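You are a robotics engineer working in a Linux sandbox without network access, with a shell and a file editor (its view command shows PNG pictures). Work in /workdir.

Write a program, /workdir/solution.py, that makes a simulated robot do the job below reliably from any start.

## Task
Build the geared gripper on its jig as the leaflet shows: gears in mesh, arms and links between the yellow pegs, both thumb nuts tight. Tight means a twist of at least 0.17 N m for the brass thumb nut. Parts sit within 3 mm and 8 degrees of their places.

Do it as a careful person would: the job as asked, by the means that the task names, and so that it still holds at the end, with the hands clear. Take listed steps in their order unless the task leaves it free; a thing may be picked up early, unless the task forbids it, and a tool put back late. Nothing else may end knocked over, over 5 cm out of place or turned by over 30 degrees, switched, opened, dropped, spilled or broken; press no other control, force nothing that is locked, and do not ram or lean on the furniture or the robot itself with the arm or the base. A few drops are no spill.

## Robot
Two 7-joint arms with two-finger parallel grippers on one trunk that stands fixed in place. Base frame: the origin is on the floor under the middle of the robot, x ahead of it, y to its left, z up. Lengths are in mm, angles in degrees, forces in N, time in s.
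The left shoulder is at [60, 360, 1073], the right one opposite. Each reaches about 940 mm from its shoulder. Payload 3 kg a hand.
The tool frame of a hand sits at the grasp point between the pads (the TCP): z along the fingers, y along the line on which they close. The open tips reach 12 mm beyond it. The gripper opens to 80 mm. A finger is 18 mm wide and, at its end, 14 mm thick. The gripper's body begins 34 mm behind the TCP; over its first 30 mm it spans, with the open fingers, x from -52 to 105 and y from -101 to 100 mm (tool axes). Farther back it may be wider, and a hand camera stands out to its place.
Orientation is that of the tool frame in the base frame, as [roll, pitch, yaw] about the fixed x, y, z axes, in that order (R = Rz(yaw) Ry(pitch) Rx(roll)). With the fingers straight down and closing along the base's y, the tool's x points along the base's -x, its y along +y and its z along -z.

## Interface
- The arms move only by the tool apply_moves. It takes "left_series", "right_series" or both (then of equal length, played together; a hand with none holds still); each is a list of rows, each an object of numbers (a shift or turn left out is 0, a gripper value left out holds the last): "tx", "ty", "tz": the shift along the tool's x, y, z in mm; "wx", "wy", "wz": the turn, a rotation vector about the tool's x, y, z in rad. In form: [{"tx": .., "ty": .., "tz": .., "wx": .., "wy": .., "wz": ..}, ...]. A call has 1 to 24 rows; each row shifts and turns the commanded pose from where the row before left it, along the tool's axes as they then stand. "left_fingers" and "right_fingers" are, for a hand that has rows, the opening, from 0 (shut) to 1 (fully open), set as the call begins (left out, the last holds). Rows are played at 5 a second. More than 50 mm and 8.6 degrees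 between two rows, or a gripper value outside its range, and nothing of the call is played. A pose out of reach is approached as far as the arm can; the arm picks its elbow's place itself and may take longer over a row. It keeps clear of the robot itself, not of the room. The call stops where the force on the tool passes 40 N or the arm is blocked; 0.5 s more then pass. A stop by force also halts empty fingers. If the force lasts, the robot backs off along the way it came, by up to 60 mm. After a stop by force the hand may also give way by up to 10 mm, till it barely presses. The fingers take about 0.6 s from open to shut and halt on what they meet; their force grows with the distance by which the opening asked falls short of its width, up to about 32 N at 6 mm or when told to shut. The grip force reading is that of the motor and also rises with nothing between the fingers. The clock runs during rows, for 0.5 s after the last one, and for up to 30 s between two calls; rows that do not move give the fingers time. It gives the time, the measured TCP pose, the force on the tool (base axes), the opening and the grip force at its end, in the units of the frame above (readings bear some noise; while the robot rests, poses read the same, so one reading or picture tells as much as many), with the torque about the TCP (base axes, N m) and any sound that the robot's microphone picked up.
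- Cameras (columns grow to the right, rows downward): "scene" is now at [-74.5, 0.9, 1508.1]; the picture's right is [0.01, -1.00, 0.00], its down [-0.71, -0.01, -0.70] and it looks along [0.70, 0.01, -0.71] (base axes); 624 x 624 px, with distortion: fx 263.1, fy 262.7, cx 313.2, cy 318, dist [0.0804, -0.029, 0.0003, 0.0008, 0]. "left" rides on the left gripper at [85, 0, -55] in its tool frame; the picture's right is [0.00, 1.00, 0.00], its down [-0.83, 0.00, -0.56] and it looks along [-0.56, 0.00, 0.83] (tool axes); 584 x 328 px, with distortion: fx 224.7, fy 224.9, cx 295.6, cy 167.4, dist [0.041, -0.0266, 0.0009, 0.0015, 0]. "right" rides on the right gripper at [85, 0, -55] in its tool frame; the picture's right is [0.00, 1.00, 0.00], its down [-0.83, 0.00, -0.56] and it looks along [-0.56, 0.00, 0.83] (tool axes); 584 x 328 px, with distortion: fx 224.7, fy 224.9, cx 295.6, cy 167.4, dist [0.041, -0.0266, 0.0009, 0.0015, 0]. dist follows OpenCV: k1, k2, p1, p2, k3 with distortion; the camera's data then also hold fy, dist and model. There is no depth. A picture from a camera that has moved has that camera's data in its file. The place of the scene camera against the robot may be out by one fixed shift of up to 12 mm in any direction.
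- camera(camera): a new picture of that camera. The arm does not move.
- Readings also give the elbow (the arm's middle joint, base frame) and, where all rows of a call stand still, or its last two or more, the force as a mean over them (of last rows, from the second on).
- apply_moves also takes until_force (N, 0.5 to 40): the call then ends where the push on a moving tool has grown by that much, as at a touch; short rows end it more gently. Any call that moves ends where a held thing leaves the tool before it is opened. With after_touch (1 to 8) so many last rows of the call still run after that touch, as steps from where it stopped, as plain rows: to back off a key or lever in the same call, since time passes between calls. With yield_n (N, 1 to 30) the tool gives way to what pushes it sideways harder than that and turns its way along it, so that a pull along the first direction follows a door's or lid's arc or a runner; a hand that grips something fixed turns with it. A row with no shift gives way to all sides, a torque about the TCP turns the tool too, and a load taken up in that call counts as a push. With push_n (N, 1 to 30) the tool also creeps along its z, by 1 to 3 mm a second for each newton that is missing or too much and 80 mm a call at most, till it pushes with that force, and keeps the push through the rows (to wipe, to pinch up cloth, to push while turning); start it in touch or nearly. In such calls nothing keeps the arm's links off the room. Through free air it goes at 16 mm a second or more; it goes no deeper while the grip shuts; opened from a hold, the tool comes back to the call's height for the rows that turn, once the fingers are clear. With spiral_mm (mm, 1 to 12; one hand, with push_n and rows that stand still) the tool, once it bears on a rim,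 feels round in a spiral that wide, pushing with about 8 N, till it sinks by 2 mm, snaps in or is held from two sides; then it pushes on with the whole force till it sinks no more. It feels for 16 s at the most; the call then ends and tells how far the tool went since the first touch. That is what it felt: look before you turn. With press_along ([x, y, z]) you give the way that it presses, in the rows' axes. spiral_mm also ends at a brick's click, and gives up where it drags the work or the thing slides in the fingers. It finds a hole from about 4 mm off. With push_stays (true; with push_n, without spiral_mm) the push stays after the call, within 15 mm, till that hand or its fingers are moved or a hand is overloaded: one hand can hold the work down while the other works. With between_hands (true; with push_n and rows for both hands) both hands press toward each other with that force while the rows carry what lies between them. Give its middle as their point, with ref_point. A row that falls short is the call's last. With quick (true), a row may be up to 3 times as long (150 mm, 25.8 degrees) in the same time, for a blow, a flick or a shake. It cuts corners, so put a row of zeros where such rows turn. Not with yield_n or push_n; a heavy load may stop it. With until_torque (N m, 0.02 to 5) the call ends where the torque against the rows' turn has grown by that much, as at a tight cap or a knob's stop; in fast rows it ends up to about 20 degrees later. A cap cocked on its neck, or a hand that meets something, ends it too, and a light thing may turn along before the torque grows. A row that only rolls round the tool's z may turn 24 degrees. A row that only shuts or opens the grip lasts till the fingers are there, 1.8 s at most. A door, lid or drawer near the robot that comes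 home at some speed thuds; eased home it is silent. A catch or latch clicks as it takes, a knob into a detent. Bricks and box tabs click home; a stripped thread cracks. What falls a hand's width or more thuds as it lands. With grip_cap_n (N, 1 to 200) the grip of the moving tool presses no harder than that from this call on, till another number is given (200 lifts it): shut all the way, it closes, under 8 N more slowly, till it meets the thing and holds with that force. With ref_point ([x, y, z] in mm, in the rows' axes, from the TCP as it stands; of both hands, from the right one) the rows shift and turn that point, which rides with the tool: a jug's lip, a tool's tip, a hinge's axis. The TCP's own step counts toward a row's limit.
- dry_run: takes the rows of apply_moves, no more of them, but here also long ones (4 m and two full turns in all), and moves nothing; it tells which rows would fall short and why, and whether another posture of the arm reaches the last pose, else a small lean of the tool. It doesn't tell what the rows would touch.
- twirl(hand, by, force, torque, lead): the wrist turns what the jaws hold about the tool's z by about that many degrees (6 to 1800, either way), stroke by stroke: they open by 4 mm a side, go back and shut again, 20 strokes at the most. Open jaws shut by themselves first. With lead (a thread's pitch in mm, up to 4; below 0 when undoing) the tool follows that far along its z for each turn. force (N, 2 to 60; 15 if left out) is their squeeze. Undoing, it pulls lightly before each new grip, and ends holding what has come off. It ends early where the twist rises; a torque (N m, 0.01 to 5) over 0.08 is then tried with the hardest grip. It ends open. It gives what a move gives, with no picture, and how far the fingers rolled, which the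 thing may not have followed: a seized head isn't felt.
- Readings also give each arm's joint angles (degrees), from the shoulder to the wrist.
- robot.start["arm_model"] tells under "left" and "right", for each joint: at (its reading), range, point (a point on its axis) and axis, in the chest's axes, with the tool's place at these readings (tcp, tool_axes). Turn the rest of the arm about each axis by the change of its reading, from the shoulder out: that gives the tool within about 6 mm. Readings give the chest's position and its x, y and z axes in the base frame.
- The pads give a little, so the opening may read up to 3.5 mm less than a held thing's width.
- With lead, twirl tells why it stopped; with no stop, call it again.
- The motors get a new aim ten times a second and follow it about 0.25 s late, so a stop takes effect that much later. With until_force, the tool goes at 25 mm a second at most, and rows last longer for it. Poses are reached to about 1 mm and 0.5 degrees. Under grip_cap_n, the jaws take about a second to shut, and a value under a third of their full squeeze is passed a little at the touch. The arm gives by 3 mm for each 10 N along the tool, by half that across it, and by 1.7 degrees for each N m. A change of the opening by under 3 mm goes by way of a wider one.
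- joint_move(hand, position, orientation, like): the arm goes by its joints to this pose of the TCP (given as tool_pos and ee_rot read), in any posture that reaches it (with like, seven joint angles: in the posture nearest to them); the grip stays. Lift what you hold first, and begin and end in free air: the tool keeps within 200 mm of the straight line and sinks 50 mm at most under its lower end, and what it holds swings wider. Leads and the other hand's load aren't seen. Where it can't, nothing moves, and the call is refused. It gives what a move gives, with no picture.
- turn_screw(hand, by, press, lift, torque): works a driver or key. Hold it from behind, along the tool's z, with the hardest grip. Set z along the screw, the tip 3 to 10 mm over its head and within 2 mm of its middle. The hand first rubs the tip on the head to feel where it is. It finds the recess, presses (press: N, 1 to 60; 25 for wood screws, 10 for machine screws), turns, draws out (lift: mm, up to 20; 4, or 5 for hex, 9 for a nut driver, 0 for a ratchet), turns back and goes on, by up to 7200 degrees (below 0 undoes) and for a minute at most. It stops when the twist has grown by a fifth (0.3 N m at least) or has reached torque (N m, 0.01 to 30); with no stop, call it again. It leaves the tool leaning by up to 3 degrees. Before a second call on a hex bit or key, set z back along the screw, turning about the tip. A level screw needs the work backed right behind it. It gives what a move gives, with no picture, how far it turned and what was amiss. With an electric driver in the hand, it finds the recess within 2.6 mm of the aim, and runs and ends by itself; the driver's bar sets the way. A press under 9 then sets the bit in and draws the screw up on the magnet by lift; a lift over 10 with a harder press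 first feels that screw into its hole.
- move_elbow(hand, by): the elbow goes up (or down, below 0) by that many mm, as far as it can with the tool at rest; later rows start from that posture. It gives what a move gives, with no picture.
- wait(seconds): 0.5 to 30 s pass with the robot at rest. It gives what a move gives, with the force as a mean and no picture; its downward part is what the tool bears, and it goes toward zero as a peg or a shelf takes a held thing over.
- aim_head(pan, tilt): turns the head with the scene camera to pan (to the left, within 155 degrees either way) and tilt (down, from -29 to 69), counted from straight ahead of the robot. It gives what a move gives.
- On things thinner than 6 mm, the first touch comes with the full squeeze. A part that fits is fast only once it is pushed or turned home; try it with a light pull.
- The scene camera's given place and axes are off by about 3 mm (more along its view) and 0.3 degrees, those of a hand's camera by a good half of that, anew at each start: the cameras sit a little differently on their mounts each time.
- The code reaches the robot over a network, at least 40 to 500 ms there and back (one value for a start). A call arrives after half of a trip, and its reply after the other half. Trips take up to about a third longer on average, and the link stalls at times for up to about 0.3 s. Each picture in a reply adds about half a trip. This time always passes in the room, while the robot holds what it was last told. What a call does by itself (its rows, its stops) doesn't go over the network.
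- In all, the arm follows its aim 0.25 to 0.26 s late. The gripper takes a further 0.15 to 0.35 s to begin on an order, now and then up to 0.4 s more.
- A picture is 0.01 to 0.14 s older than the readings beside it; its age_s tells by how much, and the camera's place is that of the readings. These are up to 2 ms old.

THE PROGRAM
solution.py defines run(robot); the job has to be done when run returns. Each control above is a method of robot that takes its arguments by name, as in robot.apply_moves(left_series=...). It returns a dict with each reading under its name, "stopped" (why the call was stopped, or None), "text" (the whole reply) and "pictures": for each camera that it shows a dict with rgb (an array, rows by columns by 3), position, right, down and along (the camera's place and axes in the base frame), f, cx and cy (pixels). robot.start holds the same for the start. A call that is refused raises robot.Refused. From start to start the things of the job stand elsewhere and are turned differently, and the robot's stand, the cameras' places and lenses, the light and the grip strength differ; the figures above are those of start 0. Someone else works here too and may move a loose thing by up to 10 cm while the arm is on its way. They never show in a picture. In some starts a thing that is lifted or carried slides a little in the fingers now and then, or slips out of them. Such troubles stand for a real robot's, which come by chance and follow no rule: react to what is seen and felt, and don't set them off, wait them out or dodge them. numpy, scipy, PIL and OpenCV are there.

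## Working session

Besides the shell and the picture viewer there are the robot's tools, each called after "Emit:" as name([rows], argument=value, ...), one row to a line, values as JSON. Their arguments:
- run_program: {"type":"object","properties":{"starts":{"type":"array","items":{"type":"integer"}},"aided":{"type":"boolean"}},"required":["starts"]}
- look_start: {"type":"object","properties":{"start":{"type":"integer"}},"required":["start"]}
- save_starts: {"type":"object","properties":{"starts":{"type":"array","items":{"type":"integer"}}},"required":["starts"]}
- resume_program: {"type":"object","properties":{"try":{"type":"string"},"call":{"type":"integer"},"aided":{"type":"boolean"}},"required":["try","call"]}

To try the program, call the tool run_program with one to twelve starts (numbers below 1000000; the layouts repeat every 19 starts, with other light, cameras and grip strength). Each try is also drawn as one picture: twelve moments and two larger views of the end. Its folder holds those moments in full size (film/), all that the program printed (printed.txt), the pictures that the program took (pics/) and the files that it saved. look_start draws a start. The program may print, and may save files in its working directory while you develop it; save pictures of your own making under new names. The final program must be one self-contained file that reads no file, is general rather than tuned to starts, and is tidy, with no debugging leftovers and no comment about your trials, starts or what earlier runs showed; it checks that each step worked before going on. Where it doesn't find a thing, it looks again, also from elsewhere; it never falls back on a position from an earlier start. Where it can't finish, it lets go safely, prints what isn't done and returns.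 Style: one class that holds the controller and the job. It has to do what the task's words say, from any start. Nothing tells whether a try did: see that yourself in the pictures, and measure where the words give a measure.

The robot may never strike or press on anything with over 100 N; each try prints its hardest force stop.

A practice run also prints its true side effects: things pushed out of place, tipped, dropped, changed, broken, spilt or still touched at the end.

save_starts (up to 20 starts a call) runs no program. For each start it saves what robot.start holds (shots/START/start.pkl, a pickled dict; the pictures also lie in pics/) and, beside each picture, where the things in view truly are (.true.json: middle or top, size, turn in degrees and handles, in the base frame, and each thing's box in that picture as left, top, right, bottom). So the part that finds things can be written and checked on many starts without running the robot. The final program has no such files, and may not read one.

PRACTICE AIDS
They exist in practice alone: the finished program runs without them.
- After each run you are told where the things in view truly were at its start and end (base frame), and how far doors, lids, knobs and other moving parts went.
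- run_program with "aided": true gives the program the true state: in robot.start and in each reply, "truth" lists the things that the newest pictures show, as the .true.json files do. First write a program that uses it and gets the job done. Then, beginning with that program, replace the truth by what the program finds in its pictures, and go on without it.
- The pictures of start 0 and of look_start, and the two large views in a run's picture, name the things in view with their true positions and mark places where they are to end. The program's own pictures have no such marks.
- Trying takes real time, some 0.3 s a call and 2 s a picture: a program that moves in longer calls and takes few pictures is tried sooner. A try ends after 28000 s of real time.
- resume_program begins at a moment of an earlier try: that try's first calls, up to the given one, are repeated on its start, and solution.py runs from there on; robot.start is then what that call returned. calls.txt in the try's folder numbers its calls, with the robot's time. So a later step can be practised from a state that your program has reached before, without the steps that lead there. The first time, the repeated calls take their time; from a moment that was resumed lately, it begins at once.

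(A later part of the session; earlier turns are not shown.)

```bash
cd /workdir && ls -la . src dev && cat src/a_shapes.py
```

```text
.:
total 44
drwxr-xr-x  8 agent agent 4096 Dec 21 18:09 .
drwxr-xr-x 22 root  root  4096 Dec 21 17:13 ..
drwxr-xr-x  2 agent agent 4096 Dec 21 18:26 dev
-rw-r--r--  1 agent agent  916 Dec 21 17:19 lay.py
drwxr-xr-x  2 agent agent 4096 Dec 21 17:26 pics
drwxr-xr-x 17 agent agent 4096 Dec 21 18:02 runs
drwxr-xr-x 21 agent agent 4096 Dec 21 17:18 shots
-rw-r--r--  1 agent agent 4993 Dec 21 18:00 solution.py
drwxr-xr-x  2 agent agent 4096 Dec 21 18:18 src
drwxr-xr-x  3 agent agent 4096 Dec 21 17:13 start0

dev:
total 420
drwxr-xr-x 2 agent agent   4096 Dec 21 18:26 .
drwxr-xr-x 8 agent agent   4096 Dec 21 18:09 ..
-rw-r--r-- 1 agent agent   2604 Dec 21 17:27 ba1.py
-rw-r--r-- 1 agent agent    400 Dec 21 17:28 ba1_11.npy
-rw-r--r-- 1 agent agent    400 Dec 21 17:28 ba1_6.npy
-rw-r--r-- 1 agent agent   2314 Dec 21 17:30 ba2.py
-rw-r--r-- 1 agent agent    913 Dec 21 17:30 ba3.py
-rw-r--r-- 1 agent agent   1378 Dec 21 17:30 ba4.py
-rw-r--r-- 1 agent agent   2066 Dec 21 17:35 ba5.py
-rw-r--r-- 1 agent agent   3181 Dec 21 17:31 base.py
-rw-r--r-- 1 agent agent   1659 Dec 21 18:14 cal.pkl
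-rw-r--r-- 1 agent agent    176 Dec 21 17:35 calR.npy
-rw-r--r-- 1 agent agent   1674 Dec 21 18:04 col.py
-rw-r--r-- 1 agent agent    689 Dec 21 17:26 crop.py
-rw-r--r-- 1 agent agent 307177 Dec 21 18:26 det.pkl
-rw-r--r-- 1 agent agent   5256 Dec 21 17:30 geo.py
-rw-r--r-- 1 agent agent   2879 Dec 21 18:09 load.py
-rw-r--r-- 1 agent agent  18042 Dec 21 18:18 main.py
-rw-r--r-- 1 agent agent    667 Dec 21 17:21 show.py
-rw-r--r-- 1 agent agent    556 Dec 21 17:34 t1.py
-rw-r--r-- 1 agent agent    583 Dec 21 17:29 t2.py
-rw-r--r-- 1 agent agent   1368 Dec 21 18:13 v1.py
-rw-r--r-- 1 agent agent    778 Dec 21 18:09 v2.py
-rw-r--r-- 1 agent agent   2330 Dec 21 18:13 v3.py
-rw-r--r-- 1 agent agent    760 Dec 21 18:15 v4.py
-rw-r--r-- 1 agent agent   1958 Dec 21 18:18 v5.py

src:
total 28
drwxr-xr-x 2 agent agent  4096 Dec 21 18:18 .
drwxr-xr-x 8 agent agent  4096 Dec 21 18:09 ..
-rw-r--r-- 1 agent agent  6683 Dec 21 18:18 a_shapes.py
-rw-r--r-- 1 agent agent 11359 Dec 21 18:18 b_vision.py
"""Builds the geared gripper on its jig.

Lengths are in mm and angles in degrees; a pose is a 4x4 matrix.  A hand's pose has its
origin at the TCP, x away from the hand camera, y along the closing line and z up the fingers.
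"""
from types import SimpleNamespace as Record

import cv2
import numpy as np
from numpy.linalg import inv, norm
from scipy import ndimage
from scipy.optimize import least_squares
from scipy.spatial.transform import Rotation

# ---------------------------------------------------------------- geometry


def frame(x=0.0, y=0.0, z=0.0, yaw=0.0, pitch=0.0, roll=0.0):
    pose = np.eye(4)
    pose[:3, :3] = Rotation.from_euler("xyz", [roll, pitch, yaw], degrees=True).as_matrix()
    pose[:3, 3] = x, y, z
    return pose


def moved(pose, points):
    return np.asarray(points, float) @ pose[:3, :3].T + pose[:3, 3]


def raised(pose, by):
    return frame(z=by) @ pose


def heading(pose):
    return np.degrees(np.arctan2(pose[1, 0], pose[0, 0]))


def lean(pose):
    return np.degrees(np.arccos(np.clip(pose[2, 2], -1, 1)))


def wrap(angle, period=360.0):
    return (angle + period / 2) % period - period / 2


def polar(radius, angle):
    angle = np.radians(angle)
    return np.stack([radius * np.cos(angle), radius * np.sin(angle)], -1)


def at_height(points, z):
    return np.concatenate([points, np.zeros(points.shape[:-1] + (1,)) + np.asarray(z)[..., None]], -1)


# ---------------------------------------------------------------- shapes: each is a list of prisms


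def disc(x, y, radius, corners=24):
    return polar(radius, np.arange(corners) * 360 / corners) + (x, y)


def box(x0, x1, y0, y1):
    (x0, x1), (y0, y1) = sorted((x0, x1)), sorted((y0, y1))
    return np.array([(x0, y0), (x1, y0), (x1, y1), (x0, y1)], float)


def hull(*outlines):
    return cv2.convexHull(np.vstack(outlines).astype(np.float32))[:, 0].astype(float)


def bar(start, end, radius):
    return hull(disc(*start, radius), disc(*end, radius))


def cog(flank, angles):
    """Outline of a gear; flank lists (radius, half width) of a tooth from root to tip."""
    tooth = np.array([(r, -w) for r, w in flank] + list(flank[::-1]))
    return np.vstack([moved(frame(yaw=a), at_height(tooth, 0))[:, :2] for a in angles])


def prism(colour, outline, low, high, holes=()):
    """A prism, with points and outward normals spread along its outline and its holes."""
    rings = [outline] + [disc(*hole)[::-1] for hole in holes]
    points, normals, inner = [], [], []
    for number, ring in enumerate(rings):
        for a, b in zip(ring, np.roll(ring, -1, 0)):
            count = max(1, round(norm(b - a) / 2))
            points += [a + (b - a) * (k + 0.5) / count for k in range(count)]
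            normals += [np.array([b[1] - a[1], a[0] - b[0], 0]) / norm(b - a)] * count
            inner += [number > 0] * count
    return Record(colour=colour, rings=rings, low=low, high=high,
                  points=np.array(points), normals=np.array(normals), inner=np.array(inner))


def joined(*solids):
    """Prisms as one shape, without the edge points where one runs into another."""
    for solid in solids:
        probes = solid.points + 0.5 * solid.normals[:, :2]
        covers = [other.rings[0].astype(np.float32) for other in solids
                  if other is not solid and other.low < solid.high <= other.high]
        keep = [all(cv2.pointPolygonTest(cover, tuple(probe), False) < 0 for cover in covers) for probe in probes]
        solid.points, solid.normals, solid.inner = solid.points[keep], solid.normals[keep], solid.inner[keep]
    return list(solids)


def pin(x, y, low, high, radius=2.6, colour="steel"):
    return prism(colour, disc(x, y, radius, 10), low, high)


ARM, ARM_ANGLE = 44.6, 37.5
GEAR_PIN, LINK_PIN, PINION_PIN = (0, 20), (33.75, 9), (-33.3, -20)
STUDS = (20.8, 0), (-32.8, 14)
PEGS = (67.8, 23.6), (56.6, 38.1), (34.0, 34.7), (22.6, 49.1)
JIG_HEIGHT, COVER_SEAT, THICKNESS = 17.8, 8.3, 8.0


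def both_sides(places):
    return [(x, side * y) for x, y in places for side in (1, -1)]


def jaw_shape(side):
    return joined(prism("green", bar((0, 0), (33.75, -11 * side), 7.6), 0, 8, [(0, 0, 3.2), (33.75, -11 * side, 3.2)]),
                  prism("green", bar((44, -15 * side), (70, -25.1 * side), 6.3), 0, 8),
                  prism("green", box(61.1, 82.9, -21.2 * side, -28.2 * side), 0, 22),
                  prism("pink", box(61.1, 82.9, -28.2 * side, -34.2 * side), 0, 22))


SHAPES = {
    "jig": [prism("grey", box(-55, 125, -65, 65), -JIG_HEIGHT, -0.1),
            prism("red", hull(*[disc(-42, y, 8) for y in (26, -26)], *[disc(34, y, 12) for y in (22, -22)]), 0, 0),
            pin(*PINION_PIN, 0, 14)]
    + [pin(x, y, 0, 18.3) for x, y in both_sides([GEAR_PIN, LINK_PIN])]
    + [pin(x, y, 0, 25.5, 3.0) for x, y in STUDS]
    + [pin(x, y, 0, 4.5, 1.6, "yellow") for x, y in both_sides(PEGS)]
    + [pin(x, y, 0, 8, 4.0, "grey") for x, y in both_sides([(110, 22)])],
    "gear arm": joined(
        prism("green", np.vstack([cog([(15.5, 2.67), (19.5, 2.37), (22.9, 1.45)], 7.5 + 30 * np.arange(1, 11)),
                                  polar(15.7, [-34, -20, 0])]), 0, 8, [(0, 0, 3.05)]),
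        prism("green", bar((12, 0), (ARM, 0), 6.6), 0, 8), pin(ARM, 0, 8, 20)),
    "link": [prism("white", bar((0, 0), (ARM, 0), 6.7), 0, 8, [(0, 0, 3.0)]), pin(ARM, 0, 8, 20)],
    "pinion": [prism("black", cog([(8.8, 2.3), (13.0, 2.3), (16.2, 1.2)], 22.5 + 45 * np.arange(8)), 0, 8),
               prism("black", disc(0, 0, 6.0, 8), 8, 26)],
    "left jaw": jaw_shape(1),
    "right jaw": jaw_shape(-1),
    "cover": [prism("pink", box(-44.8, 43.1, -29.6, 29.6), 0, 8,
                    [(x, y, 3.4) for x, y in both_sides([GEAR_PIN, LINK_PIN]) + list(STUDS)]
                    + [(*PINION_PIN, 6.85)])],
    "nut": [prism("brass", disc(0, 0, 12.5), 4.5, 15, [(0, 0, 3.0)]), pin(0, 0, 0, 4.5, 6.0, "collar")],
}
PARTS = [kind for kind in SHAPES if kind != "jig"]
SYMMETRY = {"pinion": 45, "nut": 5}
# Poses that look much like the true one from afar.
LOOKALIKES = {"link": [frame(ARM, yaw=180)], "cover": [frame(-1.7, yaw=180)], "pinion": [frame(yaw=15), frame(yaw=30)]}


def fingers(opening):
    half = opening / 2
    steps = (0, 14, -12, 10), (0, 20, 10, 19), (0, 26, 19, 34)
    return [prism("finger", box(-9, 9, side * (half + inner), side * (half + outer)), low, high)
            for side in (1, -1) for inner, outer, low, high in steps]


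def thing(kind, pose):
    return Record(kind=kind, shape=SHAPES[kind], pose=pose)


def middle(item):
    outline = np.vstack([solid.rings[0] for solid in item.shape])
    return moved(item.pose, [*(outline.min(0) + outline.max(0)) / 2, THICKNESS / 2])
```

```bash
cd /workdir && cat src/b_vision.py && cat dev/load.py
```

```text
# ---------------------------------------------------------------- vision

# Logarithms of red over green and of blue over green.
HUES = {"table": (-0.67, 0.22), "blue": (-0.75, 0.75), "neutral": (0.0, 0.03), "green": (-0.24, -0.62),
        "brass": (0.25, -1.0), "pink": (0.49, 0.13), "red": (0.92, 0.22)}
# Logarithm of the brightness over that of the table.
SHADES = {"black": (-9, 0.25), "grey": (-0.35, 0.6), "white": (0.5, 9)}
# What falls off across the upper edge of a thing of this colour; across the whole outline of a black one.
CONTRASTS = {"green": lambda r, g, b: g, "white": lambda r, g, b: g, "brass": lambda r, g, b: r,
             "pink": lambda r, g, b: 0.6 * r + 0.4 * b, "red": lambda r, g, b: r - g,
             "black": lambda *rgb: -np.ptp(rgb, axis=0)}
FLAT = 30, 30, 0, 30, 0, 0


def make_view(picture, pose, occluders=()):
    """A picture, taken by a camera at pose, with a mask for each colour."""
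    rgb = picture["rgb"].astype(np.float32)
    log = np.log(cv2.GaussianBlur(rgb, (0, 0), 0.8) + 1)
    hue = np.argmin([np.hypot(log[..., 0] - log[..., 1] - red, log[..., 2] - log[..., 1] - blue)
                     for red, blue in HUES.values()], axis=0)
    masks = {name: hue == number for number, name in enumerate(HUES)}
    shade = log[..., 1] - np.median(log[..., 1][masks["table"]] if masks["table"].any() else log[..., 1])
    masks.update({name: masks["neutral"] & (low < shade) & (shade < high) for name, (low, high) in SHADES.items()})
    return Record(rgb=rgb, pose=pose, occluders=list(occluders), masks=masks, dist=picture["dist"],
                  focal=np.array([picture["f"], picture["fy"]]), centre=np.array([picture["cx"], picture["cy"]]))


def project(view, points):
    local = (points - view.pose[:3, 3]) @ view.pose[:3, :3]
    x, y = np.moveaxis(local[..., :2] / np.maximum(local[..., 2:], 1e-2), -1, 0)
    k1, k2, p1, p2, _ = view.dist
    square = np.minimum(x * x + y * y, 3.0)
    radial = 1 + k1 * square + k2 * square ** 2
    lens = [x * radial + 2 * p1 * x * y + p2 * (square + 2 * x * x),
            y * radial + 2 * p2 * x * y + p1 * (square + 2 * y * y)]
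    return np.clip(np.stack(lens, -1) * view.focal + view.centre, -9000, 9000)


def sample(image, pixels, outside=0.0, method=cv2.INTER_LINEAR):
    where = np.asarray(pixels, np.float32).reshape(len(pixels), -1, 2)
    values = cv2.remap(image.astype(np.float32, copy=False), where, None, method, borderValue=outside)
    return values.reshape(pixels.shape[:-1])


def paint(things, to_pixels, size, value):
    """Draws things slice by slice from below; value(thing, prism, height) gives each slice's shade."""
    slices = []
    for item in things:
        for solid in item.shape:
            for z in np.linspace(solid.low, solid.high, int(np.ceil((solid.high - solid.low) / 2)) + 1):
                rings = [moved(item.pose, at_height(ring, z)) for ring in solid.rings]
                slices.append((rings[0][:, 2].max(), item, solid, rings))
    image = np.zeros(size, np.float32)
    for height, item, solid, rings in sorted(slices, key=lambda entry: entry[0]):
        polygons = [np.round(8 * to_pixels(ring)).astype(np.int32) for ring in rings]
        cv2.fillPoly(image, polygons, float(value(item, solid, height)), shift=3)
    return image


def outline_mask(view, things):
    return paint(things, lambda points: project(view, points), view.rgb.shape[:2], lambda *_: 1) > 0


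def trace(view, things, others, span):
    """Finds the edges of things within span pixels of where they are expected.

    Gives the edge points, their places and normals in the picture, and how many should have shown.
    """
    colours = list(CONTRASTS)
    own = {id(item) for item in things}

    def label(item, solid, _):
        return (colours.index(solid.colour) + 1 if solid.colour in colours else 9) + 10 * (id(item) in own)

    labels = paint(things + list(others) + view.occluders, lambda p: project(view, p), view.rgb.shape[:2], label)
    steps = np.arange(-span - 2, span + 2.1, 0.5)
    found, expected = [(np.zeros((0, 3)), np.zeros((0, 2)), np.zeros((0, 2)))], 0
    for item, solid in [(item, solid) for item in things for solid in item.shape if solid.colour in colours]:
        eye = moved(inv(item.pose), view.pose[:3, 3])
        near, far = (solid.high, solid.low) if eye[2] > solid.low else (solid.low, solid.high)
        side_shows = np.sum((eye[:2] - solid.points) * solid.normals[:, :2], 1) > 0
        local = at_height(solid.points, np.where(side_shows & (solid.colour == "black"), far, near))
        points = moved(item.pose, local)
        pixels = project(view, points)
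        along = project(view, moved(item.pose, local + 0.2 * np.cross((0, 0, 1), solid.normals))) - pixels
        along /= norm(along, axis=1, keepdims=True) + 1e-9
        out = along[:, ::-1] * (1, -1)
        out *= np.sign(np.sum(out * (project(view, moved(item.pose, local + 0.2 * solid.normals)) - pixels), 1))[:, None]
        number = colours.index(solid.colour) + 1
        inside = sample(labels, pixels - 1.5 * out, -1, cv2.INTER_NEAREST)
        beyond = sample(labels, pixels + 2.0 * out, -1, cv2.INTER_NEAREST)
        open_edge = solid.inner | (side_shows & (solid.colour != "black")) | (beyond % 10 != number)
        shows = (inside == number + 10) & (beyond >= 0) & open_edge
        expected += shows.sum()
        lines = pixels[:, None] + steps[:, None] * out[:, None]
        contrast = CONTRASTS[solid.colour](*cv2.split(view.rgb))
        profile = np.mean([sample(contrast, lines + k * along[:, None]) for k in (-0.7, 0, 0.7)], 0)
        fall = -2 * ndimage.gaussian_filter1d(profile, 1.4, axis=1, order=1)
        coloured = sample(view.masks[solid.colour], lines - 2.0 * out[:, None]) > 0.3
        peak = (fall >= np.roll(fall, 1, 1)) & (fall >= np.roll(fall, -1, 1)) & (np.abs(steps) <= span)
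        strength = fall * (peak & coloured) / (1 + (steps / span) ** 2)
        best, rows = np.clip(strength.argmax(1), 1, len(steps) - 2), np.arange(len(pixels))
        before, top, after = (fall[rows, best + k] for k in (-1, 0, 1))
        offset = steps[best] + 0.25 * (before - after) / np.minimum(before - 2 * top + after, -1e-6)
        good = shows & (strength[rows, best] > 2.0)
        found.append((points[good], (pixels + offset[:, None] * out)[good], out[good]))
    return (*map(np.vstack, zip(*found)), expected)


def edge_errors(view, edges, change=np.eye(4)):
    points, pixels, normals, _ = edges
    return np.sum((project(view, moved(change, points)) - pixels) * normals, 1)


def fit(views, things, others=(), freedom=FLAT, pivot=None, spans=(5, 3, 2)):
    """Moves things as one body onto their edges in the views.

    freedom tells how far they may be off about the pivot: x, y, z, yaw, pitch, roll.
    Gives the first thing's pose and the share of the expected edges that were found there.
    """
    pivot = things[0].pose if pivot is None else pivot
    free = np.flatnonzero(freedom)
    scale = np.array(freedom, float)[free]

    def change(values):
        return pivot @ frame(*np.eye(6)[:, free] @ values) @ inv(pivot)

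    values = np.zeros(len(free))
    for span in spans:
        current = change(values)
        placed = [Record(shape=item.shape, pose=current @ item.pose) for item in things]
        edges = [trace(view, placed, others, span) for view in views]

        def errors(trial):
            step = change(trial) @ inv(current)
            return np.concatenate([edge_errors(view, found, step) for view, found in zip(views, edges)])

        values = least_squares(lambda trial: np.r_[errors(trial), trial / scale], values,
                               loss="cauchy", f_scale=span / 5, max_nfev=12).x
    expected = sum(found[3] for found in edges)
    return change(values) @ things[0].pose, np.sum(np.abs(errors(values)) < 0.8) / max(expected, 25)


def search(view, things, height, centre, radius, period=360, cell=1.5, count=3):
    """Likely poses of the body that things make up, lying level at this height, by its colours from above."""
    home = inv(things[0].pose)
    body = [Record(shape=item.shape, pose=home @ item.pose) for item in things]
    corners = np.vstack([moved(item.pose, at_height(solid.rings[0], 0)) for item in body for solid in item.shape])
    half = int((norm(corners, axis=1).max() + 9) / cell)
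    names = [name for name in view.masks if any(solid.colour == name for item in body for solid in item.shape)]
    plan = paint(body, lambda points: points[:, :2] / cell + half, (2 * half + 1,) * 2,
                 lambda _, solid, __: names.index(solid.colour) + 1 if solid.colour in names else -1)
    axis = np.arange(-radius, radius, cell)
    ground = np.stack(np.meshgrid(centre[0] + axis, centre[1] + axis), -1)
    pixels = project(view, at_height(ground, height + things[0].shape[0].high))
    hidden = outline_mask(view, view.occluders)
    layers = []
    for number, name in enumerate(names, 1):
        face = (plan == number).astype(np.uint8)
        border = cv2.dilate(face, np.ones((9, 9), np.uint8)) * (plan != number) * (plan >= 0)
        weights = (face / max(face.sum(), 1) - border / border.sum()) * face.sum() / np.sum(plan > 0)
        layers.append((sample(np.where(hidden, 0.3, view.masks[name]), pixels, 0.3), weights.astype(np.float32)))
    best, turns = np.full(ground.shape[:2], -1.0), np.zeros(ground.shape[:2])
    for turn in np.arange(0, period, 5):
        spin = cv2.getRotationMatrix2D((half, half), -float(turn), 1)
        score = sum(cv2.filter2D(seen, -1, cv2.warpAffine(weights, spin, weights.shape)) for seen, weights in layers)
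        turns[score > best] = turn
        best = np.maximum(best, score)
    poses = []
    for _ in range(count):
        row, column = np.unravel_index(best.argmax(), best.shape)
        if best[row, column] < 0.35:
            break
        poses.append((frame(*ground[row, column], height, turns[row, column]), best[row, column]))
        best[norm(ground - ground[row, column], axis=-1) < 14] = -1
    return poses


def colour_share(view, item, others=()):
    """How much of the thing's outline shows its colour, and how many pixels of it are in sight."""
    colours = {solid.colour for solid in item.shape} & set(CONTRASTS)
    shown = paint([item, *others, *view.occluders], lambda points: project(view, points), view.rgb.shape[:2],
                  lambda owner, solid, _: owner is item and solid.colour in colours) > 0
    coloured = np.any([view.masks[name] for name in colours | ({"grey"} if "white" in colours else set())], 0)
    return coloured[shown].sum() / max(shown.sum(), 1), shown.sum()


def detect(view, kinds, height, centre, radius, others=()):
    """The parts that lie level at this height around the centre."""
    found = []
    for kind in kinds:
        for pose, _ in search(view, [thing(kind, frame())], height, centre, radius, SYMMETRY.get(kind, 360)):
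            tries = [fit([view], [thing(kind, pose @ other)], others) for other in [frame(), *LOOKALIKES.get(kind, [])]]
            pose, quality = max(tries, key=lambda result: result[1])
            item = thing(kind, pose)
            item.quality, item.range = quality, norm(middle(item) - view.pose[:3, 3])
            item.score = _
            item.share = colour_share(view, item, others)
            found.append(item)
    return found


import pickle,glob,sys,time
src=''.join(open(f).read() for f in sorted(glob.glob('/workdir/src/[a-y]_*.py')))
open('/workdir/dev/main.py','w').write(src)
from main import *
import main
def campose(pic,cal=np.zeros(6)):
    T=np.eye(4); T[:3,:3]=Rotation.from_matrix(np.array([pic['right'],pic['down'],pic['along']]).T).as_matrix(); T[:3,3]=pic['position']; return T@frame(*cal)
MOUNT=np.eye(4); MOUNT[:3,:3]=Rotation.from_matrix(np.array([[0,1,0],[.827,0,.5622],[.5622,0,-.827]]).T).as_matrix(); MOUNT[:3,3]=(-85,0,55)
def mkview(s,cal=np.zeros(6)):
    w=s['read'][s['hand']+'_gripper_width']; H=campose(s['pic'])@inv(MOUNT)
    return make_view(s['pic'],campose(s['pic'],cal),[Record(shape=fingers(w),pose=H)])
def shots(run): return {s['tag']:s for s in pickle.load(open(f'/workdir/runs/{run}/shots.pkl','rb'))}
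def tpose(t):
    n=t['name']; x,y,z=t['centre']; a=t.get('yaw',0)
    if n=='gear arm': return thing('gear arm',frame(x,y,740,a)@frame(-14.3))
    if n=='straight link': return thing('link',frame(x,y,740,a)@frame(-22.3))
    if n=='cover plate': return thing('cover',frame(x,y,740,a+90)@frame(.85))
    if n=='brass thumb nut': return thing('nut',frame(x,y,740,a))
    if n=='drive pinion': return thing('pinion',frame(x,y,740,a))
    if n=='left jaw': return thing('left jaw',frame(x,y,740,a+90)@frame(-37.6,13.3))
    if n=='right jaw': return thing('right jaw',frame(x,y,740,a+90)@frame(-37.6,-13.3))
    if n=='gripper jig': return thing('jig',frame(x,y,757.8,a+90)@frame(-35))
def draw(view,things,sc=4,pad=14,others=(),size=None):
    P,E,N,n=trace(view,things,others,2)
    allp=np.vstack([moved(t.pose,at_height(s.rings[0],z)) for t in things for s in t.shape for z in (s.low,s.high)]); u=project(view,allp)
    x0,y0=np.clip(u.min(0)-pad,0,(570,315)).astype(int); x1,y1=np.clip(u.max(0)+pad,10,600).astype(int)
    im=cv2.resize(np.clip(view.rgb[y0:y1,x0:x1]*1.3,0,255).astype(np.uint8),None,fx=sc,fy=sc,interpolation=cv2.INTER_CUBIC)
    f=lambda p:np.round(((p-[x0,y0]+.5)*sc-.5)).astype(np.int32)
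    for t in list(things)+view.occluders:
        for s in t.shape:
            for r in s.rings: cv2.polylines(im,[f(project(view,moved(t.pose,at_height(r,s.high))))],True,(0,255,255),1)
            cv2.polylines(im,[f(project(view,moved(t.pose,at_height(s.rings[0],s.low))))],True,(0,90,255),1)
    for e in f(E): cv2.circle(im,tuple(map(int,e)),1,(255,0,0),-1)
    return im[::-1,::-1]
def sheet(fn,ims,W=1560):
    rows=[[]];w=0
    for i in ims:
        i=i[:,:W]
        if w+i.shape[1]>W: rows.append([]); w=0
        rows[-1].append(i); w+=i.shape[1]
    out=[]
    for r in rows:
        h=max(i.shape[0] for i in r); r=np.hstack([np.pad(i,((0,h-i.shape[0]),(0,0),(0,0))) for i in r]); out.append(np.pad(r,((0,0),(0,W-r.shape[1]),(0,0))))
    cv2.imwrite(fn,np.vstack(out)[...,::-1])
np.set_printoptions(precision=2,suppress=True,linewidth=170)
```

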